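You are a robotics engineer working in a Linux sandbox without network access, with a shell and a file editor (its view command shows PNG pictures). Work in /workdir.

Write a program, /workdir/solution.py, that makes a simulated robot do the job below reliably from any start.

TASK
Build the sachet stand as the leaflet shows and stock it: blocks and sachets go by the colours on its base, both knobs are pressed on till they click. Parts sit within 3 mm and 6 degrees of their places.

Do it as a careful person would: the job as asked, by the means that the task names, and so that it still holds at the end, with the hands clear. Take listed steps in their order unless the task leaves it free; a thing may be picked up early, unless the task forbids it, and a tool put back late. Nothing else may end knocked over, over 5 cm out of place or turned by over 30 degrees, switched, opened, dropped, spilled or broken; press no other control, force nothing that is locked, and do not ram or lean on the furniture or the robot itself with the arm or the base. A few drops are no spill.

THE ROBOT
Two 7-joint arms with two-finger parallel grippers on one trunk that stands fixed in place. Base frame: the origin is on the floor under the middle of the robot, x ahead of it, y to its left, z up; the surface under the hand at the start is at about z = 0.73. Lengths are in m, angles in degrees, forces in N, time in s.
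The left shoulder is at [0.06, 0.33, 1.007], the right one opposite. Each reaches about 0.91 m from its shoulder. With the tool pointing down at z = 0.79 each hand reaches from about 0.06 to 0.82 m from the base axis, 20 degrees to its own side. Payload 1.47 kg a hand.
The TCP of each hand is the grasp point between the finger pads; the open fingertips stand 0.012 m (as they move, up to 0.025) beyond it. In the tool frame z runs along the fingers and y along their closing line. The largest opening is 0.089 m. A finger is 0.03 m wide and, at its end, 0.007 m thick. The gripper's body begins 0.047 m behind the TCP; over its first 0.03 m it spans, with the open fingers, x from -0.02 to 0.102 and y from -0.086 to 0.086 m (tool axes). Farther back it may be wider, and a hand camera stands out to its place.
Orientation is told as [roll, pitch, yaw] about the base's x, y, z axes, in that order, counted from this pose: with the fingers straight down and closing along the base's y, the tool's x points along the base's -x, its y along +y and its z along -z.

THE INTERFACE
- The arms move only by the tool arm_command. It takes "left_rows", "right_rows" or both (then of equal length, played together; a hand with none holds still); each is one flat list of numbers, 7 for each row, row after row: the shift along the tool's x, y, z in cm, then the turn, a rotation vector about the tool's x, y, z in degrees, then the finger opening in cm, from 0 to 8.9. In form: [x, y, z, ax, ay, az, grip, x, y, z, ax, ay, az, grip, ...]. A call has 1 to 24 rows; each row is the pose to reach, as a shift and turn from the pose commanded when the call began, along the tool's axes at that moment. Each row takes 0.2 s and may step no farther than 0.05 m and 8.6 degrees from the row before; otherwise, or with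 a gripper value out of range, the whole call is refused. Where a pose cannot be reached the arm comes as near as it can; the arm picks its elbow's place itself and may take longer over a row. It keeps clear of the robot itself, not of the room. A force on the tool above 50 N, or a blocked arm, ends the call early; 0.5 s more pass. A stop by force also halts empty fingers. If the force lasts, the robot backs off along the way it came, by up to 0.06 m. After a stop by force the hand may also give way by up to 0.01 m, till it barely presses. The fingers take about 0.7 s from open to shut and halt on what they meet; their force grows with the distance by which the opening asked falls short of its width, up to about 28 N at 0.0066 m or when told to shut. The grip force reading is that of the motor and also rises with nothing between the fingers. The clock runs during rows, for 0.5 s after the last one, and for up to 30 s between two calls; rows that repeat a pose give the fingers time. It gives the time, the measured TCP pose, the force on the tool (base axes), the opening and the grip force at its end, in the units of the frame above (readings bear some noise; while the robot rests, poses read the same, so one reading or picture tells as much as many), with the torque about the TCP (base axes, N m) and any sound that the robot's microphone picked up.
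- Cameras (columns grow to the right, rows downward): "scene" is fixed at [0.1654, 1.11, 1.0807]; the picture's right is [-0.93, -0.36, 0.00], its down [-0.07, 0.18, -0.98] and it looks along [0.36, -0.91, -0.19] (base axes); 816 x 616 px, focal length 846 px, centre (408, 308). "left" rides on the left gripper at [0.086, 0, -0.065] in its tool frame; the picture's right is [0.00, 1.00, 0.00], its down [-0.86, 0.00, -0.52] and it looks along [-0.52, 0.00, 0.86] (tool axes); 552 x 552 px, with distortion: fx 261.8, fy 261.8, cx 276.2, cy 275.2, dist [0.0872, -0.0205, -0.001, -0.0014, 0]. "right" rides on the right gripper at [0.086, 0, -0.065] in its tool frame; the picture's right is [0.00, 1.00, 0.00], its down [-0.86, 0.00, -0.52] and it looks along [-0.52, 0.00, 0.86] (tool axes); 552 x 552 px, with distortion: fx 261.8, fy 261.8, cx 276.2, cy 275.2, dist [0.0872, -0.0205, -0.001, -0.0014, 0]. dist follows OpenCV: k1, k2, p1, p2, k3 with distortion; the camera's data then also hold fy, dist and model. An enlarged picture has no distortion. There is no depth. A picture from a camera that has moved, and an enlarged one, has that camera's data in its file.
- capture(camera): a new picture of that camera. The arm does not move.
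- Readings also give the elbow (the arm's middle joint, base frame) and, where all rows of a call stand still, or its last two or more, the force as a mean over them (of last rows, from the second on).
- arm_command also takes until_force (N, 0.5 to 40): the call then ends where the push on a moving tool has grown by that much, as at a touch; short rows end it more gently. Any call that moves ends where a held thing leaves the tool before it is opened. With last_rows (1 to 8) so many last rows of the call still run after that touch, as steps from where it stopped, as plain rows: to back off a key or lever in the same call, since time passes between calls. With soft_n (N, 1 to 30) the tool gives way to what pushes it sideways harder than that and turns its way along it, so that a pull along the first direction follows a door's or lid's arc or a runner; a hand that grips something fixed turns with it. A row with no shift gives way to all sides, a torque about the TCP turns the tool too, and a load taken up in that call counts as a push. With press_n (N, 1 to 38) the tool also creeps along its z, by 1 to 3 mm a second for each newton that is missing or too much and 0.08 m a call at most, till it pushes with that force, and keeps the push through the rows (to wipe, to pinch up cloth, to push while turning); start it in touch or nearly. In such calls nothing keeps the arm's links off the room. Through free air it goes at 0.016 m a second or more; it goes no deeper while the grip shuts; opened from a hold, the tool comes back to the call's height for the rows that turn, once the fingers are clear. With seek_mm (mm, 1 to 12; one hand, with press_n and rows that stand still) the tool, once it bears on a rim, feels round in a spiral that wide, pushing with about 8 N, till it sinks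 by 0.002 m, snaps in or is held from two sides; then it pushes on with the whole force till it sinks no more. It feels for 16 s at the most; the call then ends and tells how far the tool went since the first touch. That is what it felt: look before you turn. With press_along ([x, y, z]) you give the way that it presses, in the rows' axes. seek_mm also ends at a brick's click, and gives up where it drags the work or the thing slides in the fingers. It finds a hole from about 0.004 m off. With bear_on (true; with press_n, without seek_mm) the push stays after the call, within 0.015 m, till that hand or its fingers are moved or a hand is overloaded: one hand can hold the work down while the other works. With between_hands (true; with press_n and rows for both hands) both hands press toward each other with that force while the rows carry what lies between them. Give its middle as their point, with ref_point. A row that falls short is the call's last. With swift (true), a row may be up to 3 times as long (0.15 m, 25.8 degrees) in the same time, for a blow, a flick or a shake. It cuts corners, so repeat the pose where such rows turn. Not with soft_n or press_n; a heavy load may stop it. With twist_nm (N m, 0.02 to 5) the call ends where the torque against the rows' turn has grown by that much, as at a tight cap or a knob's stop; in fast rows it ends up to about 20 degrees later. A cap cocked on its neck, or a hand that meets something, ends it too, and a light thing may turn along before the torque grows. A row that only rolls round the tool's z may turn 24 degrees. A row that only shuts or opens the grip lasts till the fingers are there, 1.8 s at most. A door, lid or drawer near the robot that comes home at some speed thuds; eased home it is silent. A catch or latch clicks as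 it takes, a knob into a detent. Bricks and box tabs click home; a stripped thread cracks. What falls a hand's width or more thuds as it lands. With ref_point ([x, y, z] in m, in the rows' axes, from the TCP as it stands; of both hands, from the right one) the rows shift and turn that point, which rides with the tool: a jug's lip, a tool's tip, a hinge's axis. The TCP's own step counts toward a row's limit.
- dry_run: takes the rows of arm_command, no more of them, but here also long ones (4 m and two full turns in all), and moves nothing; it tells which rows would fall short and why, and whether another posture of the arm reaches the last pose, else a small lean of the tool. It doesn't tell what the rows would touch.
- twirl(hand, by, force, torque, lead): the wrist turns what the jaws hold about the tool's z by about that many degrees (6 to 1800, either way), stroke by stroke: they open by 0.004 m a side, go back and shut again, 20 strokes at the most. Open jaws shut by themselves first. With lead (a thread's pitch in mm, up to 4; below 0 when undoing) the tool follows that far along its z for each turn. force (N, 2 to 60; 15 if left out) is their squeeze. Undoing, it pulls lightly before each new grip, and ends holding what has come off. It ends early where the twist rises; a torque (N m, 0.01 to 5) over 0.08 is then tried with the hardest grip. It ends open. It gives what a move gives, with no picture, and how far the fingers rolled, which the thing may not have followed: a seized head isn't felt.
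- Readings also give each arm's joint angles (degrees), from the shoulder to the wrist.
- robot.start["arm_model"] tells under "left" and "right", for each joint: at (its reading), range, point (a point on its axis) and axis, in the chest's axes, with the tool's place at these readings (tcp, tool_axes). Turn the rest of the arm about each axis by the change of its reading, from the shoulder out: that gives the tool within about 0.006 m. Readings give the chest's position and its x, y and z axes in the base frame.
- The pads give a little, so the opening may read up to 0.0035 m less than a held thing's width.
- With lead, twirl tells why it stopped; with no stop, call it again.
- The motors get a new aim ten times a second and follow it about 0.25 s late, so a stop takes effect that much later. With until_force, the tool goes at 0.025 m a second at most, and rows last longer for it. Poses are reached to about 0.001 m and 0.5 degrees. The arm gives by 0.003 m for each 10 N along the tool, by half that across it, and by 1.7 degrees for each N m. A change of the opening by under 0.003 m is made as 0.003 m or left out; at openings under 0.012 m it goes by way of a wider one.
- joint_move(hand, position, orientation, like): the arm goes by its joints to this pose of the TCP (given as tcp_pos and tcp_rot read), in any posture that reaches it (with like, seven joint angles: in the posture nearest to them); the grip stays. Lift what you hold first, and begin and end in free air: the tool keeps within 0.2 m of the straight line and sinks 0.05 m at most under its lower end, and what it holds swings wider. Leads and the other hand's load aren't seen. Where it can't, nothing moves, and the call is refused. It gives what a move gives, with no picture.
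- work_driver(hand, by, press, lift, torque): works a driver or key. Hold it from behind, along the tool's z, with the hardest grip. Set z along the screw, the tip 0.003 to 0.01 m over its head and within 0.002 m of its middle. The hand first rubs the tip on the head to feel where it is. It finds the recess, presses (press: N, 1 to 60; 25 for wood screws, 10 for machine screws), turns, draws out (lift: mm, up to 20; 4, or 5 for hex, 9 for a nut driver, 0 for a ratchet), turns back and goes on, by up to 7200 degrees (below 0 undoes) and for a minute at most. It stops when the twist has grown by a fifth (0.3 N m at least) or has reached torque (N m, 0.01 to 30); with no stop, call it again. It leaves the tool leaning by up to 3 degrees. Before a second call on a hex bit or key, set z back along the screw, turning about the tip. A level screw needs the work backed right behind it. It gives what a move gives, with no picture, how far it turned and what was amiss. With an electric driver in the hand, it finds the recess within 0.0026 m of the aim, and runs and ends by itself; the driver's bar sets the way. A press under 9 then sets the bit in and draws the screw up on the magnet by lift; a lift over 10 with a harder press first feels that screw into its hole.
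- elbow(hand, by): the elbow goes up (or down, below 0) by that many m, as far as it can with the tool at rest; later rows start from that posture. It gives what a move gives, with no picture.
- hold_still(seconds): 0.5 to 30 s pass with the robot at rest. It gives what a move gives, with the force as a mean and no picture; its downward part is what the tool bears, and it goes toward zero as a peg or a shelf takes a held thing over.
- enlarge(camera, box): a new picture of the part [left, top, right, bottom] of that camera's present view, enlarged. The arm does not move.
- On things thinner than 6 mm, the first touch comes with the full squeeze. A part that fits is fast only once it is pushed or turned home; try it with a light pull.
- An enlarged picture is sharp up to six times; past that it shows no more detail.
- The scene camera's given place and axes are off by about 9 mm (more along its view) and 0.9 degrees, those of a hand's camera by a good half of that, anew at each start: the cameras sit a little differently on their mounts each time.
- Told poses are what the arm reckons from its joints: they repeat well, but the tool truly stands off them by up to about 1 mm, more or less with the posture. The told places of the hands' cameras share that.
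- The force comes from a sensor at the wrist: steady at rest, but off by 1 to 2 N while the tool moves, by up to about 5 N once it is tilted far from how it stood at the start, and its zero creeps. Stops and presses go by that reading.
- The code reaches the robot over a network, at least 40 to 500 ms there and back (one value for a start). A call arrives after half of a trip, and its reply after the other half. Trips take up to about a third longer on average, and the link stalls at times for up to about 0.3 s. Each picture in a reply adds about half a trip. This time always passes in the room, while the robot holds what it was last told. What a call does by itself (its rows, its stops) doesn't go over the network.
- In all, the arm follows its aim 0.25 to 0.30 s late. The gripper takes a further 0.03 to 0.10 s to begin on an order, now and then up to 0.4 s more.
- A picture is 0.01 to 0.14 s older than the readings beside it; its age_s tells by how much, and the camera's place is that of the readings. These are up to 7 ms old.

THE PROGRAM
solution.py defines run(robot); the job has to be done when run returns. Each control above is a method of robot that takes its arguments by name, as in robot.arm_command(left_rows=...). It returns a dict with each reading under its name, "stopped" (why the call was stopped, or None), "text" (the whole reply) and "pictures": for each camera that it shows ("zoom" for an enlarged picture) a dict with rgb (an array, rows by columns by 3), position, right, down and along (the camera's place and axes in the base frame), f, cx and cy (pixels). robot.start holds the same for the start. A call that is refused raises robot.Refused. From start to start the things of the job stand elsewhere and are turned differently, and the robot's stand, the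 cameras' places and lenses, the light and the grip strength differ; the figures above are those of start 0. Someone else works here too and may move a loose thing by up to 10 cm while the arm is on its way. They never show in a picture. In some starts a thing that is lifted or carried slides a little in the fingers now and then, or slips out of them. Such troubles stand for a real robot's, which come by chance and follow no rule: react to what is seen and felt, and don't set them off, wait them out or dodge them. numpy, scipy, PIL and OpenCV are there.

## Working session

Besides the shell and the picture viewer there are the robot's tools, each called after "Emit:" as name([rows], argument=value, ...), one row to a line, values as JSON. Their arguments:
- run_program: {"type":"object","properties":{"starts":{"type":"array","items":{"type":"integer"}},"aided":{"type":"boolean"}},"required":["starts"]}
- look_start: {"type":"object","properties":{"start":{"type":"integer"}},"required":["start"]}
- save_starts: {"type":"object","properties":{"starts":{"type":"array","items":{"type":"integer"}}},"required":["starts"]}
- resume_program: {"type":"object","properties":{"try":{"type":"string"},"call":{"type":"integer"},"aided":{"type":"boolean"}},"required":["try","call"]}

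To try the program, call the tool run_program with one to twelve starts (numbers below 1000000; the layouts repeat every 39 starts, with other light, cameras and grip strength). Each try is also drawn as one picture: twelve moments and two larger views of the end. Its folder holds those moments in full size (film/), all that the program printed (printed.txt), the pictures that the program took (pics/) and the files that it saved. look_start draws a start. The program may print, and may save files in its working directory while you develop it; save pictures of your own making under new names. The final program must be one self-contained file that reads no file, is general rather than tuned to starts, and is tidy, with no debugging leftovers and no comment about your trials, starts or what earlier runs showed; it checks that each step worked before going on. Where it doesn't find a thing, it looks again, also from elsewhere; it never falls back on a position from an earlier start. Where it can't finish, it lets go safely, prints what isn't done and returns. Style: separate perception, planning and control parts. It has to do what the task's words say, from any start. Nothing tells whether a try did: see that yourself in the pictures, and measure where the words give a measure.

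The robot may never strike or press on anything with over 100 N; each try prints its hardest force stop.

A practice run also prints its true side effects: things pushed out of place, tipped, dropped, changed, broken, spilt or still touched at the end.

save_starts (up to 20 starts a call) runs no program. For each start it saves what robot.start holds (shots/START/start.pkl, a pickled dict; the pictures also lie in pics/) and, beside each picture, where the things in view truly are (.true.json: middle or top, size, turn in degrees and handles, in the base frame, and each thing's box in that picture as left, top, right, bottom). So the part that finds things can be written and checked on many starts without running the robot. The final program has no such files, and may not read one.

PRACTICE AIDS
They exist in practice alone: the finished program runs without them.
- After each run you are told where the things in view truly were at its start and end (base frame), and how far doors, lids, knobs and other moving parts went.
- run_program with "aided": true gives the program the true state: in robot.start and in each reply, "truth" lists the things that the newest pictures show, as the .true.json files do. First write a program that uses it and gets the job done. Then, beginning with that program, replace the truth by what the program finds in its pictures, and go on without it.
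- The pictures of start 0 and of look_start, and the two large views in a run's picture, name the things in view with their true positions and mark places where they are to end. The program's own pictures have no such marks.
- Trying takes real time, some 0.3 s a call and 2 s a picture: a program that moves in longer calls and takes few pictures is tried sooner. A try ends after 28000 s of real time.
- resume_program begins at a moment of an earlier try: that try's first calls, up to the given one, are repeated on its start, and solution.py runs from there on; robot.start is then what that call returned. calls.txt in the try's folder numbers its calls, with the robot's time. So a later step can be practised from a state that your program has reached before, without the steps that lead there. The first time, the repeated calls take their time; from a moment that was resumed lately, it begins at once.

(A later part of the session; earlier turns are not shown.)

Emit:
run_program(starts=[38,40,41,44,49,50,52,39,42,43,45,46])

```text
start 38: the program ran to its end; ended at 764 s after 487 calls; force stops 0; side effects: none; picture: runs/032_start38/film.png
truly, at the start (base frame, m): stand base middle [0.653, 0.022, 0.738], turned -93.0 degrees; end board middle [0.577, 0.222, 0.816], turned 0.0 degrees; side rail middle [0.645, 0.298, 0.755], turned 0.0 degrees; end board middle [0.713, 0.222, 0.816], turned 0.0 degrees; side rail middle [0.645, 0.26, 0.755], turned 0.0 degrees; top bar middle [0.501, -0.017, 0.736], turned -75.0 degrees; drinks sign middle [0.645, 0.184, 0.758], turned 0.0 degrees; sachet block middle [0.802, -0.12, 0.748], turned 161.0 degrees; lime sachet middle [0.63, -0.285, 0.775], turned -90.0 degrees; lime sachet middle [0.732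, -0.285, 0.775], turned -90.0 degrees; sachet block middle [0.543, -0.199, 0.748], turned -6.0 degrees; cherry sachet middle [0.559, -0.285, 0.775], turned -90.0 degrees; cherry sachet middle [0.661, -0.285, 0.775], turned -90.0 degrees; sachet block middle [0.693, -0.171, 0.748], turned -22.0 degrees; plum sachet middle [0.593, -0.285, 0.775], turned -90.0 degrees; plum sachet middle [0.695, -0.285, 0.775], turned -90.0 degrees
truly, at the end (base frame, m): stand base middle [0.653, 0.022, 0.738], turned -93.0 degrees; end board middle [0.648, -0.083, 0.817], turned -3.0 degrees; side rail middle [0.611, 0.023, 0.766], turned -93.0 degrees; end board middle [0.658, 0.126, 0.817], turned -3.0 degrees; side rail middle [0.695, 0.02, 0.766], turned -93.0 degrees; top bar middle [0.653, 0.021, 0.877], turned -93.0 degrees; drinks sign middle [0.653, 0.021, 0.898], turned -93.0 degrees; sachet block middle [0.656, 0.088, 0.759], turned 178.0 degrees; lime sachet middle [0.655, 0.073, 0.786], turned 178.0 degrees; lime sachet middle [0.657, 0.101, 0.786], turned 177.0 degrees; sachet block middle [0.653, 0.021, 0.759], turned 177.0 degrees; cherry sachet middle [0.652, 0.009, 0.786], turned 178.0 degrees; cherry sachet middle [0.654, 0.034, 0.786], turned 177.0 degrees; sachet block middle [0.649, -0.044, 0.759], turned -2.0 degrees; plum sachet middle [0.649, -0.06, 0.786], turned -2.0 degrees; plum sachet middle [0.65, -0.032, 0.786], turned 178.0 degrees
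the knob is not where it was; END calls 487 sim 763.7 real 1023 waiting 487 | fitted 17

start 40: the program ran to its end; ended at 1069 s after 592 calls; force stops 0; side effects: none; picture: runs/032_start40/film.png
truly, at the start (base frame, m): stand base middle [0.668, -0.114, 0.738], turned -91.0 degrees; end board middle [0.577, 0.122, 0.816], turned 0.0 degrees; side rail middle [0.645, 0.198, 0.755], turned 0.0 degrees; end board middle [0.713, 0.122, 0.816], turned 0.0 degrees; side rail middle [0.645, 0.16, 0.755], turned 0.0 degrees; top bar middle [0.537, -0.077, 0.736], turned 110.0 degrees; drinks sign middle [0.645, 0.084, 0.758], turned 0.0 degrees; sachet block middle [0.818, -0.205, 0.748], turned 83.0 degrees; lime sachet middle [0.63, -0.385, 0.775], turned -90.0 degrees; lime sachet middle [0.732, -0.385, 0.775], turned -90.0 degrees; sachet block middle [0.513, -0.263, 0.748], turned -133.0 degrees; cherry sachet middle [0.559, -0.385, 0.775], turned -90.0 degrees; cherry sachet middle [0.661, -0.385, 0.775], turned -90.0 degrees; sachet block middle [0.651, -0.295, 0.748], turned 10.0 degrees; plum sachet middle [0.593, -0.385, 0.775], turned -90.0 degrees; plum sachet middle [0.695, -0.385, 0.775], turned -90.0 degrees
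truly, at the end (base frame, m): stand base middle [0.668, -0.114, 0.738], turned -91.0 degrees; end board middle [0.665, -0.219, 0.817], turned -1.0 degrees; side rail middle [0.626, -0.113, 0.766], turned -91.0 degrees; end board middle [0.67, -0.009, 0.817], turned -1.0 degrees; side rail middle [0.709, -0.115, 0.766], turned -91.0 degrees; top bar middle [0.668, -0.114, 0.877], turned 89.0 degrees; drinks sign middle [0.668, -0.114, 0.898], turned 88.0 degrees; sachet block middle [0.669, -0.049, 0.759], turned 179.0 degrees; lime sachet middle [0.669, -0.063, 0.786], turned -1.0 degrees; lime sachet middle [0.67, -0.037, 0.786], turned -1.0 degrees; sachet block middle [0.668, -0.114, 0.759], turned -1.0 degrees; cherry sachet middle [0.668, -0.129, 0.786], turned -1.0 degrees; cherry sachet middle [0.668, -0.102, 0.786], turned -1.0 degrees; sachet block middle [0.667, -0.181, 0.759], turned 179.0 degrees; plum sachet middle [0.668, -0.195, 0.786], turned -2.0 degrees; plum sachet middle [0.667, -0.168, 0.786], turned -1.0 degrees
the knob is not where it was; the end board was not between the fingers; the end board was not between the fingers; the end board slipped out of the fingers; REFUSED joint_move it found no way there; nothing moved; END calls 591 sim 1068.8 real 1297 waiting 586 | fitted 17

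start 41: the program ran to its end; ended at 976 s after 567 calls; force stops 0; side effects: none; picture: runs/032_start41/film.png
truly, at the start (base frame, m): stand base middle [0.688, -0.098, 0.738], turned -96.0 degrees; end board middle [0.577, 0.122, 0.816], turned 0.0 degrees; side rail middle [0.645, 0.198, 0.755], turned 0.0 degrees; end board middle [0.713, 0.122, 0.816], turned 0.0 degrees; side rail middle [0.645, 0.16, 0.755], turned 0.0 degrees; top bar middle [0.498, -0.097, 0.736], turned 90.0 degrees; drinks sign middle [0.645, 0.084, 0.758], turned 0.0 degrees; sachet block middle [0.749, -0.292, 0.748], turned -170.0 degrees; lime sachet middle [0.63, -0.385, 0.775], turned -90.0 degrees; lime sachet middle [0.732, -0.385, 0.775], turned -90.0 degrees; sachet block middle [0.505, -0.288, 0.748], turned -158.0 degrees; cherry sachet middle [0.559, -0.385, 0.775], turned -90.0 degrees; cherry sachet middle [0.661, -0.385, 0.775], turned -90.0 degrees; sachet block middle [0.636, -0.3, 0.748], turned -6.0 degrees; plum sachet middle [0.593, -0.385, 0.775], turned -90.0 degrees; plum sachet middle [0.695, -0.385, 0.775], turned -90.0 degrees
truly, at the end (base frame, m): stand base middle [0.688, -0.098, 0.738], turned -95.0 degrees; end board middle [0.678, -0.203, 0.817], turned -5.0 degrees; side rail middle [0.646, -0.094, 0.766], turned -95.0 degrees; end board middle [0.698, 0.006, 0.817], turned -5.0 degrees; side rail middle [0.729, -0.102, 0.766], turned 85.0 degrees; top bar middle [0.688, -0.098, 0.877], turned 85.0 degrees; drinks sign middle [0.645, 0.084, 0.758], turned 0.0 degrees; sachet block middle [0.694, -0.032, 0.759], turned -5.0 degrees; lime sachet middle [0.693, -0.046, 0.786], turned -5.0 degrees; lime sachet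 middle [0.695, -0.02, 0.786], turned -5.0 degrees; sachet block middle [0.688, -0.098, 0.759], turned -5.0 degrees; cherry sachet middle [0.686, -0.112, 0.786], turned -5.0 degrees; cherry sachet middle [0.689, -0.085, 0.786], turned -5.0 degrees; sachet block middle [0.682, -0.163, 0.759], turned -5.0 degrees; plum sachet middle [0.681, -0.178, 0.786], turned -5.0 degrees; plum sachet middle [0.683, -0.151, 0.786], turned -5.0 degrees
the knob slipped out of the fingers; Stopped: the knob is not to be found.  Not done: knob, sign.; END calls 567 sim 976.2 real 1190 waiting 565 | fitted 15

start 44: the program ran to its end; ended at 918 s after 526 calls; force stops 0; side effects: none; picture: runs/032_start44/film.png
truly, at the start (base frame, m): stand base middle [0.677, -0.032, 0.738], turned -92.0 degrees; end board middle [0.627, 0.172, 0.816], turned 0.0 degrees; side rail middle [0.695, 0.248, 0.755], turned 0.0 degrees; end board middle [0.763, 0.172, 0.816], turned 0.0 degrees; side rail middle [0.695, 0.21, 0.755], turned 0.0 degrees; top bar middle [0.576, -0.027, 0.736], turned -88.0 degrees; drinks sign middle [0.695, 0.134, 0.758], turned 0.0 degrees; sachet block middle [0.774, -0.223, 0.748], turned 103.0 degrees; lime sachet middle [0.679, -0.335, 0.775], turned -90.0 degrees; lime sachet middle [0.781, -0.335, 0.775], turned -90.0 degrees; sachet block middle [0.565, -0.235, 0.748], turned -114.0 degrees; cherry sachet middle [0.609, -0.335, 0.775], turned -90.0 degrees; cherry sachet middle [0.711, -0.335, 0.775], turned -90.0 degrees; sachet block middle [0.665, -0.24, 0.748], turned -175.0 degrees; plum sachet middle [0.643, -0.335, 0.775], turned -90.0 degrees; plum sachet middle [0.745, -0.335, 0.775], turned -90.0 degrees
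truly, at the end (base frame, m): stand base middle [0.677, -0.032, 0.738], turned -91.0 degrees; end board middle [0.675, -0.137, 0.817], turned -1.0 degrees; side rail middle [0.635, -0.031, 0.766], turned -91.0 degrees; end board middle [0.68, 0.073, 0.817], turned -1.0 degrees; side rail middle [0.719, -0.033, 0.766], turned -91.0 degrees; top bar middle [0.678, -0.032, 0.877], turned 89.0 degrees; drinks sign middle [0.678, -0.032, 0.898], turned -91.0 degrees; sachet block middle [0.678, 0.035, 0.759], turned 179.0 degrees; lime sachet middle [0.679, 0.022, 0.786], turned -1.0 degrees; lime sachet middle [0.679, 0.046, 0.786], turned 179.0 degrees; sachet block middle [0.677, -0.032, 0.759], turned -1.0 degrees; cherry sachet middle [0.678, -0.047, 0.786], turned -1.0 degrees; cherry sachet middle [0.678, -0.017, 0.786], turned -1.0 degrees; sachet block middle [0.676, -0.098, 0.759], turned 179.0 degrees; plum sachet middle [0.676, -0.11, 0.786], turned -1.0 degrees; plum sachet middle [0.676, -0.084, 0.786], turned -1.0 degrees
the red sachet slipped out of the fingers; END calls 526 sim 918.1 real 1199 waiting 594 | fitted 17

start 49: the program ran to its end; ended at 967 s after 552 calls; force stops 0; side effects: none; picture: runs/032_start49/film.png
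truly, at the start (base frame, m): stand base middle [0.67, 0.013, 0.738], turned -109.0 degrees; end board middle [0.577, 0.222, 0.816], turned 0.0 degrees; side rail middle [0.645, 0.298, 0.755], turned 0.0 degrees; end board middle [0.713, 0.222, 0.816], turned 0.0 degrees; side rail middle [0.645, 0.26, 0.755], turned 0.0 degrees; top bar middle [0.505, 0.023, 0.736], turned -99.0 degrees; drinks sign middle [0.645, 0.184, 0.758], turned 0.0 degrees; sachet block middle [0.856, -0.156, 0.748], turned -79.0 degrees; lime sachet middle [0.63, -0.285, 0.775], turned -90.0 degrees; lime sachet middle [0.732, -0.285, 0.775], turned -90.0 degrees; sachet block middle [0.552, -0.17, 0.748], turned -176.0 degrees; cherry sachet middle [0.559, -0.285, 0.775], turned -90.0 degrees; cherry sachet middle [0.661, -0.285, 0.775], turned -90.0 degrees; sachet block middle [0.757, -0.173, 0.748], turned 8.0 degrees; plum sachet middle [0.593, -0.285, 0.775], turned -90.0 degrees; plum sachet middle [0.695, -0.285, 0.775], turned -90.0 degrees
truly, at the end (base frame, m): stand base middle [0.671, 0.013, 0.738], turned -109.0 degrees; end board middle [0.637, -0.087, 0.817], turned -19.0 degrees; side rail middle [0.631, 0.026, 0.766], turned -109.0 degrees; end board middle [0.705, 0.112, 0.817], turned -19.0 degrees; side rail middle [0.71, -0.001, 0.766], turned 71.0 degrees; top bar middle [0.67, 0.013, 0.877], turned -109.0 degrees; drinks sign middle [0.671, 0.014, 0.898], turned -109.0 degrees; sachet block middle [0.692, 0.075, 0.759], turned -19.0 degrees; lime sachet middle [0.687, 0.064, 0.786], turned 161.0 degrees; lime sachet middle [0.695, 0.088, 0.786], turned 161.0 degrees; sachet block middle [0.671, 0.013, 0.759], turned 161.0 degrees; cherry sachet middle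 [0.666, -0.001, 0.786], turned 161.0 degrees; cherry sachet middle [0.675, 0.024, 0.786], turned 161.0 degrees; sachet block middle [0.649, -0.049, 0.759], turned -19.0 degrees; plum sachet middle [0.645, -0.061, 0.786], turned -18.0 degrees; plum sachet middle [0.653, -0.038, 0.786], turned 161.0 degrees
the knob is not where it was; the sign does not sit right; END calls 552 sim 966.7 real 1249 waiting 601 | fitted 17

start 50: the program ran to its end; ended at 1255 s after 696 calls; force stops 0; side effects: none; picture: runs/032_start50/film.png
truly, at the start (base frame, m): stand base middle [0.626, 0.105, 0.738], turned -95.0 degrees; end board middle [0.527, 0.322, 0.816], turned 0.0 degrees; side rail middle [0.595, 0.398, 0.755], turned 0.0 degrees; end board middle [0.663, 0.322, 0.816], turned 0.0 degrees; side rail middle [0.595, 0.36, 0.755], turned 0.0 degrees; top bar middle [0.44, 0.102, 0.736], turned -91.0 degrees; drinks sign middle [0.595, 0.284, 0.758], turned 0.0 degrees; sachet block middle [0.7, -0.086, 0.748], turned -85.0 degrees; lime sachet middle [0.58, -0.185, 0.775], turned -90.0 degrees; lime sachet middle [0.682, -0.185, 0.775], turned -90.0 degrees; sachet block middle [0.444, -0.097, 0.748], turned 63.0 degrees; cherry sachet middle [0.509, -0.185, 0.775], turned -90.0 degrees; cherry sachet middle [0.611, -0.185, 0.775], turned -90.0 degrees; sachet block middle [0.559, -0.07, 0.748], turned 0.0 degrees; plum sachet middle [0.543, -0.185, 0.775], turned -90.0 degrees; plum sachet middle [0.645, -0.185, 0.775], turned -90.0 degrees
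truly, at the end (base frame, m): stand base middle [0.631, 0.104, 0.738], turned -93.0 degrees; end board middle [0.625, -0.002, 0.817], turned -3.0 degrees; side rail middle [0.673, 0.101, 0.766], turned 87.0 degrees; end board middle [0.637, 0.208, 0.817], turned -3.0 degrees; side rail middle [0.589, 0.105, 0.766], turned -93.0 degrees; top bar middle [0.632, 0.103, 0.877], turned -93.0 degrees; drinks sign middle [0.632, 0.104, 0.898], turned -93.0 degrees; sachet block middle [0.634, 0.17, 0.759], turned -3.0 degrees; lime sachet middle [0.634, 0.158, 0.786], turned 177.0 degrees; lime sachet middle [0.635, 0.183, 0.786], turned 177.0 degrees; sachet block middle [0.632, 0.104, 0.759], turned 177.0 degrees; cherry sachet middle [0.632, 0.089, 0.786], turned 177.0 degrees; cherry sachet middle [0.633, 0.116, 0.786], turned 177.0 degrees; sachet block middle [0.627, 0.038, 0.759], turned -3.0 degrees; plum sachet middle [0.625, 0.024, 0.786], turned 177.0 degrees; plum sachet middle [0.627, 0.052, 0.786], turned 176.0 degrees
the side rail does not go in; the side rail slipped out of the fingers; REFUSED joint_move it found no way there; nothing moved; the right arm has no free way; REFUSED joint_move it found no way there; nothing moved; the right arm has no free way; REFUSED joint_move it found no way there; nothing moved; the right arm has no free way; the side rail has turned in the fingers; the top bar is not where it was; END calls 693 sim 1255.0 real 1481 waiting 803 | fitted 17

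start 52: the program ran to its end; ended at 751 s after 433 calls; force stops 0; side effects: st lime0 on the floor; picture: runs/032_start52/film.png
truly, at the start (base frame, m): stand base middle [0.703, 0.034, 0.738], turned -92.0 degrees; end board middle [0.577, 0.272, 0.816], turned 0.0 degrees; side rail middle [0.645, 0.348, 0.755], turned 0.0 degrees; end board middle [0.713, 0.272, 0.816], turned 0.0 degrees; side rail middle [0.645, 0.31, 0.755], turned 0.0 degrees; top bar middle [0.538, 0.061, 0.736], turned -77.0 degrees; drinks sign middle [0.645, 0.234, 0.758], turned 0.0 degrees; sachet block middle [0.814, -0.104, 0.748], turned 75.0 degrees; lime sachet middle [0.63, -0.235, 0.775], turned -90.0 degrees; lime sachet middle [0.732, -0.235, 0.775], turned -90.0 degrees; sachet block middle [0.509, -0.139, 0.748], turned -93.0 degrees; cherry sachet middle [0.559, -0.235, 0.775], turned -90.0 degrees; cherry sachet middle [0.661, -0.235, 0.775], turned -90.0 degrees; sachet block middle [0.697, -0.146, 0.748], turned -5.0 degrees; plum sachet middle [0.593, -0.235, 0.775], turned -90.0 degrees; plum sachet middle [0.695, -0.235, 0.775], turned -90.0 degrees
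truly, at the end (base frame, m): stand base middle [0.703, 0.034, 0.738], turned -92.0 degrees; end board middle [0.577, 0.272, 0.816], turned 0.0 degrees; side rail middle [0.645, 0.348, 0.755], turned 0.0 degrees; end board middle [0.713, 0.272, 0.816], turned 0.0 degrees; side rail middle [0.645, 0.31, 0.755], turned 0.0 degrees; top bar middle [0.538, 0.061, 0.736], turned -77.0 degrees; drinks sign middle [0.645, 0.234, 0.758], turned 0.0 degrees; sachet block middle [0.705, 0.099, 0.759], turned 178.0 degrees; lime sachet middle [0.732, -0.235, 0.775], turned -90.0 degrees; sachet block middle [0.703, 0.034, 0.759], turned -1.0 degrees; cherry sachet middle [0.703, 0.02, 0.786], turned 179.0 degrees; cherry sachet middle [0.703, 0.046, 0.786], turned 179.0 degrees; sachet block middle [0.7, -0.032, 0.759], turned -1.0 degrees; plum sachet middle [0.7, -0.047, 0.786], turned 179.0 degrees; plum sachet middle [0.701, -0.019, 0.786], turned 178.0 degrees; wooden knob middle [0.821, 0.186, 0.742], turned -58.0 degrees
the right arm did not get there (right hand out of reach, approached as far as the arm can); REFUSED joint_move it found no way there; nothing moved; the left arm has no free way; REFUSED joint_move it found no way there; nothing moved; the left arm has no free way; REFUSED joint_move it found no way there; nothing moved; the left arm has no free way; REFUSED joint_move it found no way there; nothing moved; Stopped: the green sachet is not to be found.  Not done: green sachet, green sachet, end board, end board, sid; END calls 429 sim 751.2 real 956 waiting 437 | fitted 7

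start 39: the program ran to its end; ended at 708 s after 445 calls; force stops 0; side effects: none; picture: runs/032_start39/film.png
truly, at the start (base frame, m): stand base middle [0.587, 0.039, 0.738], turned -83.0 degrees; end board middle [0.527, 0.272, 0.816], turned 0.0 degrees; side rail middle [0.595, 0.348, 0.755], turned 0.0 degrees; end board middle [0.663, 0.272, 0.816], turned 0.0 degrees; side rail middle [0.595, 0.31, 0.755], turned 0.0 degrees; top bar middle [0.459, 0.063, 0.736], turned -82.0 degrees; drinks sign middle [0.595, 0.234, 0.758], turned 0.0 degrees; sachet block middle [0.716, -0.056, 0.748], turned 6.0 degrees; lime sachet middle [0.58, -0.235, 0.775], turned -90.0 degrees; lime sachet middle [0.682, -0.235, 0.775], turned -90.0 degrees; sachet block middle [0.455, -0.145, 0.748], turned -12.0 degrees; cherry sachet middle [0.509, -0.235, 0.775], turned -90.0 degrees; cherry sachet middle [0.611, -0.235, 0.775], turned -90.0 degrees; sachet block middle [0.644, -0.151, 0.748], turned -3.0 degrees; plum sachet middle [0.543, -0.235, 0.775], turned -90.0 degrees; plum sachet middle [0.645, -0.235, 0.775], turned -90.0 degrees
truly, at the end (base frame, m): stand base middle [0.587, 0.039, 0.738], turned -82.0 degrees; end board middle [0.6, -0.065, 0.817], turned 7.0 degrees; side rail middle [0.545, 0.034, 0.766], turned -83.0 degrees; end board middle [0.573, 0.143, 0.817], turned 8.0 degrees; side rail middle [0.628, 0.045, 0.766], turned -83.0 degrees; top bar middle [0.587, 0.039, 0.877], turned -83.0 degrees; drinks sign middle [0.586, 0.039, 0.898], turned -82.0 degrees; sachet block middle [0.578, 0.105, 0.759], turned 8.0 degrees; lime sachet middle [0.581, 0.093, 0.786], turned -172.0 degrees; lime sachet middle [0.577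, 0.119, 0.786], turned -172.0 degrees; sachet block middle [0.587, 0.039, 0.759], turned 8.0 degrees; cherry sachet middle [0.59, 0.024, 0.786], turned 8.0 degrees; cherry sachet middle [0.586, 0.052, 0.786], turned -172.0 degrees; sachet block middle [0.596, -0.026, 0.759], turned 8.0 degrees; plum sachet middle [0.599, -0.041, 0.786], turned -172.0 degrees; plum sachet middle [0.595, -0.012, 0.786], turned -172.0 degrees
END calls 445 sim 707.9 real 928 waiting 461 | fitted 17

start 42: the program ran to its end; ended at 800 s after 460 calls; force stops 0; side effects: none; picture: runs/032_start42/film.png
truly, at the start (base frame, m): stand base middle [0.496, -0.045, 0.738], turned -87.0 degrees; end board middle [0.427, 0.172, 0.816], turned 0.0 degrees; side rail middle [0.495, 0.248, 0.755], turned 0.0 degrees; end board middle [0.563, 0.172, 0.816], turned 0.0 degrees; side rail middle [0.495, 0.21, 0.755], turned 0.0 degrees; top bar middle [0.379, -0.057, 0.736], turned 101.0 degrees; drinks sign middle [0.495, 0.134, 0.758], turned 0.0 degrees; sachet block middle [0.65, -0.272, 0.748], turned 83.0 degrees; lime sachet middle [0.479, -0.335, 0.775], turned -90.0 degrees; lime sachet middle [0.581, -0.335, 0.775], turned -90.0 degrees; sachet block middle [0.337, -0.303, 0.748], turned 62.0 degrees; cherry sachet middle [0.409, -0.335, 0.775], turned -90.0 degrees; cherry sachet middle [0.511, -0.335, 0.775], turned -90.0 degrees; sachet block middle [0.483, -0.238, 0.748], turned 163.0 degrees; plum sachet middle [0.443, -0.335, 0.775], turned -90.0 degrees; plum sachet middle [0.545, -0.335, 0.775], turned -90.0 degrees
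truly, at the end (base frame, m): stand base middle [0.496, -0.045, 0.738], turned -87.0 degrees; end board middle [0.502, -0.15, 0.817], turned 3.0 degrees; side rail middle [0.454, -0.048, 0.766], turned -87.0 degrees; end board middle [0.491, 0.059, 0.817], turned 3.0 degrees; side rail middle [0.538, -0.043, 0.766], turned -87.0 degrees; top bar middle [0.496, -0.045, 0.877], turned 93.0 degrees; drinks sign middle [0.496, -0.045, 0.898], turned 93.0 degrees; sachet block middle [0.493, 0.021, 0.759], turned -177.0 degrees; lime sachet middle [0.494, 0.009, 0.786], turned 3.0 degrees; lime sachet middle [0.493, 0.034, 0.786], turned 3.0 degrees; sachet block middle [0.496, -0.046, 0.759], turned -177.0 degrees; cherry sachet middle [0.496, -0.057, 0.786], turned 3.0 degrees; cherry sachet middle [0.496, -0.031, 0.786], turned 3.0 degrees; sachet block middle [0.5, -0.111, 0.759], turned -177.0 degrees; plum sachet middle [0.501, -0.126, 0.786], turned 3.0 degrees; plum sachet middle [0.499, -0.099, 0.786], turned -177.0 degrees
END calls 460 sim 800.0 real 1002 waiting 519 | fitted 17

start 43: the program ran to its end; ended at 822 s after 503 calls; force stops 0; side effects: none; picture: runs/032_start43/film.png
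truly, at the start (base frame, m): stand base middle [0.562, -0.041, 0.738], turned -90.0 degrees; end board middle [0.477, 0.172, 0.816], turned 0.0 degrees; side rail middle [0.545, 0.248, 0.755], turned 0.0 degrees; end board middle [0.613, 0.172, 0.816], turned 0.0 degrees; side rail middle [0.545, 0.21, 0.755], turned 0.0 degrees; top bar middle [0.413, -0.015, 0.736], turned -65.0 degrees; drinks sign middle [0.545, 0.134, 0.758], turned 0.0 degrees; sachet block middle [0.714, -0.255, 0.748], turned -31.0 degrees; lime sachet middle [0.53, -0.335, 0.775], turned -90.0 degrees; lime sachet middle [0.632, -0.335, 0.775], turned -90.0 degrees; sachet block middle [0.418, -0.245, 0.748], turned -160.0 degrees; cherry sachet middle [0.459, -0.335, 0.775], turned -90.0 degrees; cherry sachet middle [0.561, -0.335, 0.775], turned -90.0 degrees; sachet block middle [0.601, -0.23, 0.748], turned -17.0 degrees; plum sachet middle [0.493, -0.335, 0.775], turned -90.0 degrees; plum sachet middle [0.595, -0.335, 0.775], turned -90.0 degrees
truly, at the end (base frame, m): stand base middle [0.562, -0.041, 0.738], turned -90.0 degrees; end board middle [0.563, -0.146, 0.817], turned 0.0 degrees; side rail middle [0.52, -0.041, 0.766], turned -90.0 degrees; end board middle [0.561, 0.064, 0.817], turned 0.0 degrees; side rail middle [0.604, -0.041, 0.766], turned -90.0 degrees; top bar middle [0.562, -0.041, 0.877], turned -90.0 degrees; drinks sign middle [0.562, -0.041, 0.898], turned -90.0 degrees; sachet block middle [0.562, 0.025, 0.759], turned 1.0 degrees; lime sachet middle [0.562, 0.01, 0.786], turned 1.0 degrees; lime sachet middle [0.562, 0.041, 0.786], turned 1.0 degrees; sachet block middle [0.562, -0.04, 0.759], turned -179.0 degrees; cherry sachet middle [0.562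, -0.053, 0.786], turned 1.0 degrees; cherry sachet middle [0.562, -0.025, 0.786], turned 1.0 degrees; sachet block middle [0.563, -0.107, 0.759], turned 1.0 degrees; plum sachet middle [0.563, -0.122, 0.786], turned 1.0 degrees; plum sachet middle [0.563, -0.094, 0.786], turned 1.0 degrees
the sign does not sit right; END calls 503 sim 822.1 real 989 waiting 510 | fitted 17

start 45: the program ran to its end; ended at 774 s after 464 calls; force stops 0; side effects: none; picture: runs/032_start45/film.png
truly, at the start (base frame, m): stand base middle [0.552, 0.039, 0.738], turned -79.0 degrees; end board middle [0.477, 0.272, 0.816], turned 0.0 degrees; side rail middle [0.545, 0.348, 0.755], turned 0.0 degrees; end board middle [0.613, 0.272, 0.816], turned 0.0 degrees; side rail middle [0.545, 0.31, 0.755], turned 0.0 degrees; top bar middle [0.417, 0.041, 0.736], turned -85.0 degrees; drinks sign middle [0.545, 0.234, 0.758], turned 0.0 degrees; sachet block middle [0.698, -0.192, 0.748], turned -104.0 degrees; lime sachet middle [0.53, -0.235, 0.775], turned -90.0 degrees; lime sachet middle [0.632, -0.235, 0.775], turned -90.0 degrees; sachet block middle [0.382, -0.236, 0.748], turned -90.0 degrees; cherry sachet middle [0.459, -0.235, 0.775], turned -90.0 degrees; cherry sachet middle [0.561, -0.235, 0.775], turned -90.0 degrees; sachet block middle [0.561, -0.147, 0.748], turned -174.0 degrees; plum sachet middle [0.493, -0.235, 0.775], turned -90.0 degrees; plum sachet middle [0.595, -0.235, 0.775], turned -90.0 degrees
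truly, at the end (base frame, m): stand base middle [0.552, 0.039, 0.738], turned -79.0 degrees; end board middle [0.572, -0.064, 0.817], turned 11.0 degrees; side rail middle [0.511, 0.03, 0.766], turned -79.0 degrees; end board middle [0.532, 0.142, 0.817], turned 11.0 degrees; side rail middle [0.593, 0.047, 0.766], turned -79.0 degrees; top bar middle [0.552, 0.039, 0.877], turned -79.0 degrees; drinks sign middle [0.552, 0.038, 0.898], turned -78.0 degrees; sachet block middle [0.54, 0.104, 0.759], turned 11.0 degrees; lime sachet middle [0.542, 0.092, 0.786], turned -169.0 degrees; lime sachet middle [0.536, 0.118, 0.786], turned -169.0 degrees; sachet block middle [0.552, 0.04, 0.759], turned 11.0 degrees; cherry sachet middle [0.555, 0.025, 0.786], turned -169.0 degrees; cherry sachet middle [0.55, 0.054, 0.786], turned 11.0 degrees; sachet block middle [0.565, -0.025, 0.759], turned -169.0 degrees; plum sachet middle [0.568, -0.039, 0.786], turned 11.0 degrees; plum sachet middle [0.563, -0.011, 0.786], turned 11.0 degrees
END calls 464 sim 774.2 real 936 waiting 502 | fitted 17

start 46: the program ran to its end; ended at 926 s after 522 calls; force stops 0; side effects: none; picture: runs/032_start46/film.png
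truly, at the start (base frame, m): stand base middle [0.62, 0.05, 0.738], turned -90.0 degrees; end board middle [0.527, 0.272, 0.816], turned 0.0 degrees; side rail middle [0.595, 0.348, 0.755], turned 0.0 degrees; end board middle [0.663, 0.272, 0.816], turned 0.0 degrees; side rail middle [0.595, 0.31, 0.755], turned 0.0 degrees; top bar middle [0.469, 0.051, 0.736], turned -107.0 degrees; drinks sign middle [0.595, 0.234, 0.758], turned 0.0 degrees; sachet block middle [0.707, -0.122, 0.748], turned -12.0 degrees; lime sachet middle [0.58, -0.235, 0.775], turned -90.0 degrees; lime sachet middle [0.682, -0.235, 0.775], turned -90.0 degrees; sachet block middle [0.44, -0.144, 0.748], turned 148.0 degrees; cherry sachet middle [0.509, -0.235, 0.775], turned -90.0 degrees; cherry sachet middle [0.611, -0.235, 0.775], turned -90.0 degrees; sachet block middle [0.565, -0.139, 0.748], turned -33.0 degrees; plum sachet middle [0.543, -0.235, 0.775], turned -90.0 degrees; plum sachet middle [0.645, -0.235, 0.775], turned -90.0 degrees
truly, at the end (base frame, m): stand base middle [0.623, 0.049, 0.738], turned -89.0 degrees; end board middle [0.624, -0.056, 0.817], turned 1.0 degrees; side rail middle [0.581, 0.048, 0.766], turned 91.0 degrees; end board middle [0.621, 0.154, 0.817], turned 1.0 degrees; side rail middle [0.664, 0.049, 0.766], turned -89.0 degrees; top bar middle [0.622, 0.049, 0.877], turned -89.0 degrees; drinks sign middle [0.622, 0.05, 0.898], turned -88.0 degrees; sachet block middle [0.622, 0.115, 0.759], turned 1.0 degrees; lime sachet middle [0.621, 0.104, 0.786], turned -179.0 degrees; lime sachet middle [0.622, 0.129, 0.786], turned -179.0 degrees; sachet block middle [0.623, 0.05, 0.759], turned -179.0 degrees; cherry sachet middle [0.623,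 0.038, 0.786], turned -179.0 degrees; cherry sachet middle [0.622, 0.064, 0.786], turned 1.0 degrees; sachet block middle [0.625, -0.016, 0.759], turned 1.0 degrees; plum sachet middle [0.625, -0.029, 0.786], turned 1.0 degrees; plum sachet middle [0.623, -0.002, 0.786], turned 1.0 degrees
the sign does not sit right; END calls 522 sim 925.9 real 1056 waiting 615 | fitted 17
```

```bash
cd /workdir; n=$(grep -n "knob slipped" runs/032_start41/log.txt | cut -d: -f1); sed -n "$((n-30)),\$p" runs/032_start41/log.txt | cut -c1-200; echo ======; n=$(grep -n "did not get there" runs/032_start52/log.txt | cut -d: -f1); sed -n "$((n-14)),\$p" runs/032_start52/log.txt | cut -c1-220
```

```text
      at (559.8 -39.5 730.1 | 0.0 -0.0 1.3) in parent 
   #394 716s r [552.6 -43.9 758.9] F [0.0, -0.3, -0.3] w 0.0451  
   #395 shut w 25.5 f 28.6 F [ 0.1 -0.2 -0.1]
   #396 719s r [552.3 -44.1 779. ] F [-0.2, -0.5, -0.5] w 0.0255  
-- #396 719s insert right tilt 0 open/drop (38, 0) cost 0.6 (0.2s)
   fit_400_measure 0.9s base:275/0.70 end_board:284/0.89 end_board:243/0.94 side_rail:64/0.92 side_rail:332/0.89 red_block:32/1.00 green_block:26/0.96 blue_block:22/1.00 top_bar:869/0.99 knob:89/0.90 
      miss (0.7 0.7 40.0 | -0.3 1.0 0.0) hold (-0.6 -0.5 0.1 | 0.5 -0.9 -0.0) drift (0.5 -0.1 -0.9 | -0.0 0.0 0.0) (-1.1 -0.1 -1.6 | -0.1 0.2 0.0) base (687.5 -97.7 730.0 | -0.0 0.0 84.5)
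   #401 725s r [ 668.6 -201.7  930.2] F [-0.1, -0.3, -0.4] w 0.0255  
   fit_405_measure 1.6s base:288/0.73 end_board:293/0.94 end_board:243/0.91 side_rail:64/0.91 side_rail:349/0.90 red_block:42/0.93 green_block:26/0.96 blue_block:69/0.96 top_bar:947/0.99 knob:184/0.92
      miss (-0.2 -0.1 19.3 | 0.4 0.0 -0.0) hold (-0.6 -0.5 0.3 | 1.0 -0.8 -0.0) drift (0.2 0.0 -0.7 | -0.0 0.1 0.1) (-1.1 -0.1 -1.7 | -0.1 0.2 -0.0) base (687.5 -97.6 730.0 | -0.0 0.0 84.6)
   #406 731s r [ 669.6 -201.4  913.3] F [-0.5, -0.5, 0.3] w 0.0255 STOP 17  
      low (0.4 0.5 2.4 | -0.0 0.2 -0.0)
   fit_411_inspect 0.7s base:274/0.70 end_board:223/0.95 end_board:243/0.91 side_rail:64/0.91 side_rail:331/0.93 red_block:33/1.00 green_block:27/0.93 blue_block:23/0.96 top_bar:861/0.97 knob:264/0.82
      at (677.8 -202.0 885.0 | 0.0 0.7 -35.5) in parent (-105.0 0.3 155.0 | 0.6 0.6 -120.0)
   #412 shut w 0.0 f 20.3 F [ 0.2 -0.3 -0.4]
   #414 740s r [ 677.8 -201.2  932.2] F [-0.4, -0.5, 0.3] w 0.0 STOP 6 ( 
   #415 742s r [ 678.3 -199.1  930.9] F [-6.8, 0.3, 21.5] w 0.0  {'heard': 'snap'}
   fit_419_inspect 0.6s base:275/0.75 end_board:221/0.94 end_board:243/0.91 side_rail:64/0.91 side_rail:331/0.92 red_block:33/0.97 green_block:23/0.96 blue_block:22/1.00 top_bar:842/0.98 knob:267/0.90
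      at (677.5 -202.3 884.0 | 0.1 0.2 -35.5) in parent (-105.0 0.5 154.0 | 0.3 0.1 -120.0)
fitted: knob
== #419 744s knob right tilt 35 w26 bite 11 at (-6 -3 33) z(0.50 0.29 -0.82) open 44 cost 7.0 sites 2 (0.5s)
   fit_421_locate 0.0s knob:52/0.73 True
      at (850.0 -242.6 730.0 | -0.0 -0.0 0.3) in parent 
   fit_423_locate 0.0s knob:60/0.95 True
      at (850.0 -242.5 730.0 | -0.0 -0.0 0.9) in parent 
   #424 754s r [ 844.2 -247.2  761.3] F [-0.7, 0.2, -0.2] w 0.0441  
   #425 shut w 25.5 f 28.2 F [0.1 0.  1.1]
   #426 757s r [ 844.1 -247.2  781.5] F [-0.7, -0.2, -0.7] w 0.0255  
-- #426 757s insert right tilt 35 open/drop (38, 0) cost 1.9 (0.1s)
   #427 760s r [ 756.4 -102.6  947.6] F [-0.9, -0.1, -0.9] w 0.0 STOP 11 (right hand): the held thing left the tool; the commanded pose is now the measured 
the knob slipped out of the fingers
-- #427 760s search knob from [762.46 -99.67 926.34] (0.0s)
   fit_447_recover 7.5s  False
      at (762.4 -99.7 915.8 | -0.1 0.2 -2.7) in parent 
   fit_465_recover 7.8s  False
      at (762.4 -99.7 915.8 | -0.1 0.2 -2.7) in parent 
   fit_487_recover 6.1s  False
      at (762.4 -99.7 915.8 | -0.1 0.2 -2.7) in parent 
   fit_508_recover 6.6s  False
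      at (762.4 -99.7 915.8 | -0.1 0.2 -2.7) in parent 
   fit_528_recover 5.2s  False
      at (762.4 -99.7 915.8 | -0.1 0.2 -2.7) in parent 
   fit_548_recover 5.0s  False
      at (762.4 -99.7 915.8 | -0.1 0.2 -2.7) in parent 
   fit_565_recover 4.1s  False
      at (762.4 -99.7 915.8 | -0.1 0.2 -2.7) in parent 
Stopped: the knob is not to be found.  Not done: knob, sign.
END calls 567 sim 976.2 real 1190 waiting 565
======
      low (0.2 1.0 10.8 | -0.2 -0.2 -0.2)
   fit_249_measure 15.5s base:893/0.86 green_sachet:532/0.81 red_block:410/0.98 green_block:1076/0.98 blue_block:103/0.74 True
      miss (19.4 -6.2 47.8 | -4.9 -17.8 -0.2) hold (-3.6 -0.2 9.8 | -1.6 15.4 0.4) drift (-0.9 -0.3 -0.1 | 0.1 0.1 0.1) (-1.4 0.5 -0.5 | -0.2 -0.0 0.1) base (701.9 35.1 730.0 | -0.0 0.0 88.2)
   #250 457s r [680.3  85.6 859. ] F [-0.1, -0.2, 0.1] w 0.0064 STOP 14  
      low (0.3 -1.0 24.3 | -0.2 0.1 0.1)
   fit_255_measure 8.9s base:962/0.86 green_sachet:553/0.84 red_block:439/0.97 green_block:1130/0.98 blue_block:103/0.87 True
      miss (-3.4 1.7 43.0 | 1.9 3.8 0.0) hold (-2.7 -0.6 1.8 | 0.3 12.1 1.2) drift (-0.6 -0.2 0.1 | 0.1 -0.1 0.1) (-1.1 0.3 -0.6 | -0.2 -0.1 0.1) base (701.7 35.2 730.0 | -0.0 0.0 88.2)
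   #256 466s r [679.   86.9 850.7] F [-0.7, 0.1, 0.3] w 0.0064 STOP 11  
      low (0.2 -0.2 24.0 | -0.0 -0.2 0.1)
   fit_261_measure 5.6s base:937/0.87 green_sachet:652/0.91 red_block:440/0.96 green_block:1121/0.98 blue_block:103/0.88 True
      miss (9.5 -0.4 41.5 | -1.3 -10.1 1.0) hold (-3.7 -0.9 2.8 | -0.7 22.1 -0.2) drift (-0.6 -0.1 0.0 | 0.1 -0.1 0.1) (-1.1 0.3 -0.7 | -0.2 -0.0 0.1) base (701.8 35.3 730.0 | -0.0 0.0 88.2)
   #262 471s r [679.2  85.1 863.5] F [-0.4, 0.2, -0.2] w 0.0064  {'right hand out of reach, approached as far as the arm can': 'row 2 (row 2: the arm is stretched; short by 0.003 m and 5.0 degrees)'}
      low (5.0 -1.6 37.9 | -0.5 -5.1 0.6)
   #263 472s r [678.7  84.8 864.6] F [-0.2, -0.1, 0.2] w 0.0064  {'right hand out of reach, approached as far as the arm can': 'row 1 (row 1: the arm is stretched; short by 0.005 m and 5.0 degrees)'}
the right arm did not get there (right hand out of reach, approached as far as the arm can)
-- #263 472s hand_over right gives w6 bite 28 at (-21 -1 83) z(0.05 0.01 -1.00), taken w6 bite 28 at (0 0 3) z(-0.00 0.00 1.00) at (432.4 43.9 1022.6 | 78.1 60.3 -54.8) (1.1s)
   fit_270_gauge 3.1s green_sachet:222/0.95 True
      hold (7.1 0.0 3.5 | -3.2 47.8 -1.3) drift (-0.2 -0.1 0.1 | -0.0 -0.0 0.0)
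   fit_273_gauge 8.0s green_sachet:267/0.76 True
      hold (15.5 -1.3 6.5 | -3.5 55.0 0.8) drift (-0.3 -0.1 0.1 | 0.0 -0.0 0.1)
   #274 494s l [443.8  23.2 975.3] F [2.0, 2.1, 1.5] w 0.0208  
   #275 shut w 4.4 f 25.8 F [1.1 2.  1.7]
-- #279 504s hand_over left gives w6 bite 28 at (0 0 3) z(-0.00 0.00 1.00), taken w6 bite 28 at (13 0 87) z(-0.50 0.00 -0.87) at (427.6 45.1 1034.0 | 65.2 -100.3 87.2) (0.2s)
REFUSED joint_move it found no way there; nothing moved
the left arm has no free way
-- #280 506s hand_over left gives w6 bite 28 at (0 0 3) z(-0.00 0.00 1.00), taken w6 bite 28 at (13 0 87) z(-0.50 0.00 -0.87) at (427.6 45.1 1034.0 | 65.2 -100.3 87.2) (0.1s)
REFUSED joint_move it found no way there; nothing moved
the left arm has no free way
-- #280 506s hand_over left gives w6 bite 28 at (0 0 3) z(-0.00 0.00 1.00), taken w6 bite 28 at (13 0 87) z(-0.50 0.00 -0.87) at (427.6 45.1 1034.0 | 65.2 -100.3 87.2) (0.2s)
REFUSED joint_move it found no way there; nothing moved
the left arm has no free way
-- #280 506s put_away left (0.0s)
   #283 522s l [490.5 -69.8 821.5] F [0.1, 0.4, 0.2] w 0.004 STOP 16  
   #284 524s l [490.6 -69.8 821.4] F [0.2, 0.3, 0.3] w 0.0888  {'heard': 'thud, thud, thud'}
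-- #285 526s search green sachet from [489.65 -69.86 782.49] (0.0s)
   fit_307_recover 8.9s  False
      at (489.7 -69.9 823.5 | 151.4 -97.4 0.0) in parent 
REFUSED joint_move it found no way there; nothing moved
   fit_330_recover 22.5s  False
      at (489.7 -69.9 823.5 | 151.4 -97.4 0.0) in parent 
   fit_350_recover 7.1s  False
      at (489.7 -69.9 823.5 | 151.4 -97.4 0.0) in parent 
   fit_368_recover 11.4s  False
      at (489.7 -69.9 823.5 | 151.4 -97.4 0.0) in parent 
   fit_390_recover 12.6s  False
      at (489.7 -69.9 823.5 | 151.4 -97.4 0.0) in parent 
   fit_408_recover 17.4s  False
      at (489.7 -69.9 823.5 | 151.4 -97.4 0.0) in parent 
   fit_427_recover 8.7s  False
      at (489.7 -69.9 823.5 | 151.4 -97.4 0.0) in parent 
Stopped: the green sachet is not to be found.  Not done: green sachet, green sachet, end board, end board, side rail, side rail, top bar, knob, knob, sign.
END calls 429 sim 751.2 real 956 waiting 437
```

View /workdir/runs/032_start41/film.png

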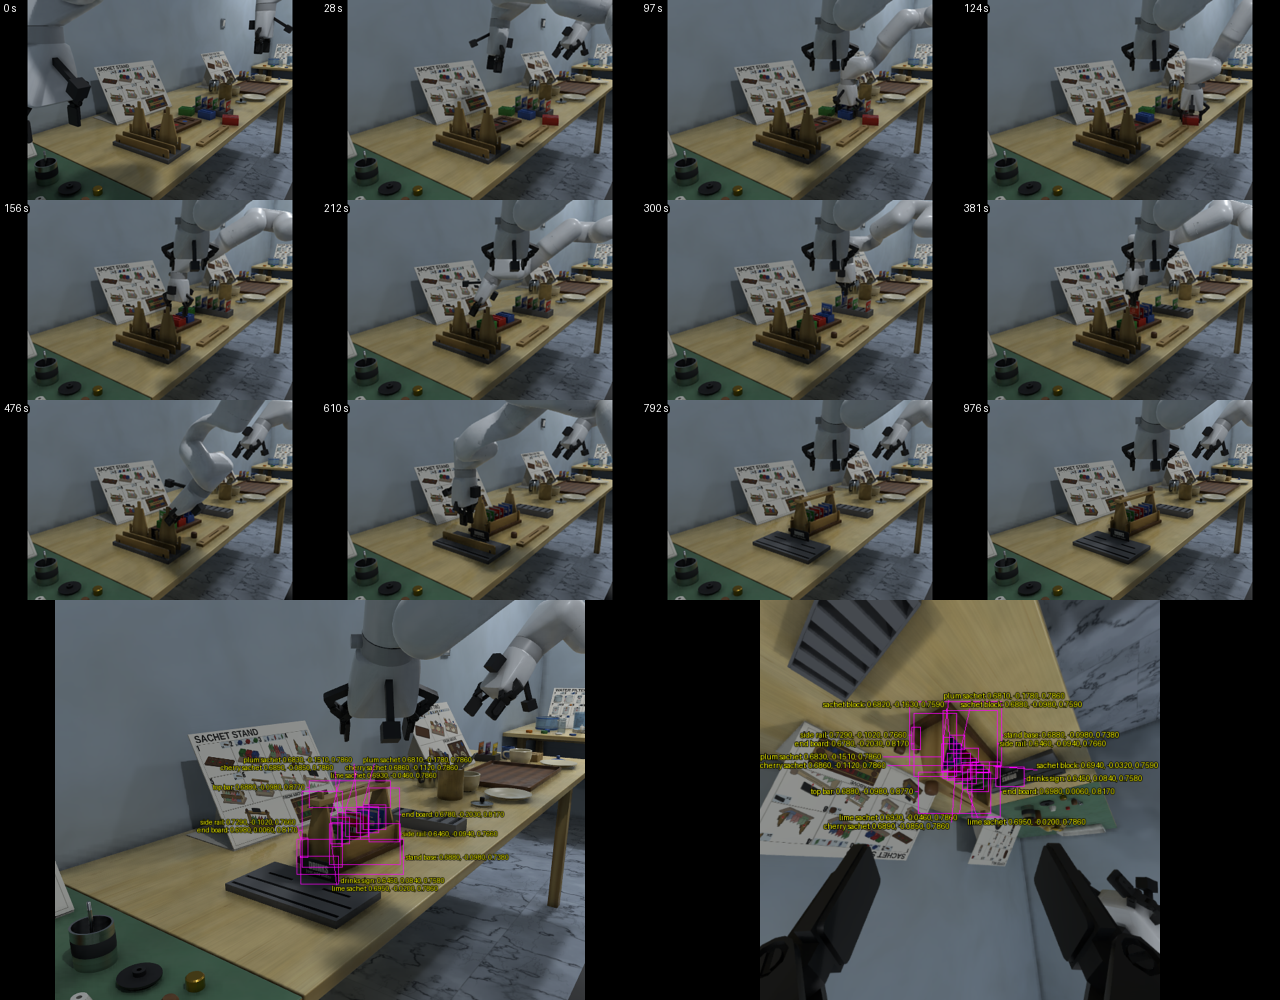

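```bash
cd /workdir; cat dev/mont.py | head -30; sed -n 425,450p runs/032_start41/calls.txt; ls runs/032_start41/pics | grep png | tail -80 | head -20; grep -i -E "knob|side eff" runs/032_start41/printed.txt | head
```

```text
import sys,numpy as np
from PIL import Image,ImageDraw
# usage: mont.py out cols scale files...
out,cols,scale=sys.argv[1],int(sys.argv[2]),float(sys.argv[3])
fs=sys.argv[4:]
rot=False
if fs[0]=='-r': rot=True; fs=fs[1:]
ims=[Image.open(f).convert('RGB') for f in fs]
if rot: ims=[i.rotate(180) for i in ims]
ims=[i.resize((int(i.width*scale),int(i.height*scale)),Image.LANCZOS) for i in ims]
w=max(i.width for i in ims);h=max(i.height for i in ims)
rows=(len(ims)+cols-1)//cols
M=Image.new('RGB',(w*cols,h*rows))
for k,i in enumerate(ims):
    ImageDraw.Draw(i).text((3,3),'/'.join(fs[k].split('/')[-3:]).replace('/pics','')[-32:],fill=(255,255,0))
    M.paste(i,((k%cols)*w,(k//cols)*h))
M.save(out)
425 755.2 s arm_command
426 756.7 s arm_command
427 760.0 s arm_command
428 762.1 s arm_command
429 764.0 s arm_command
430 764.1 s capture
431 764.3 s enlarge
432 766.4 s arm_command
433 766.5 s capture
434 766.8 s enlarge
435 767.9 s arm_command
436 769.9 s joint_move
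437 771.3 s arm_command
438 771.5 s capture
439 771.7 s enlarge
440 773.0 s arm_command
441 775.8 s joint_move
442 777.1 s arm_command
443 777.2 s capture
444 777.4 s enlarge
445 779.4 s arm_command
446 779.5 s capture
447 779.7 s enlarge
448 791.7 s arm_command
449 797.2 s arm_command
450 797.3 s capture
445_zoom.png
446_zoom.png
450_zoom.png
451_zoom.png
452_zoom.png
458_zoom.png
459_zoom.png
460_zoom.png
462_zoom.png
465_zoom.png
472_right.png
473_zoom.png
475_right.png
476_zoom.png
480_right.png
481_zoom.png
485_right.png
486_zoom.png
488_right.png
489_zoom.png
the knob slipped out of the fingers; Stopped: the knob is not to be found.  Not done: knob, sign.; END calls 567 sim 976.2 real 1190 waiting 565 | fitted 15
```

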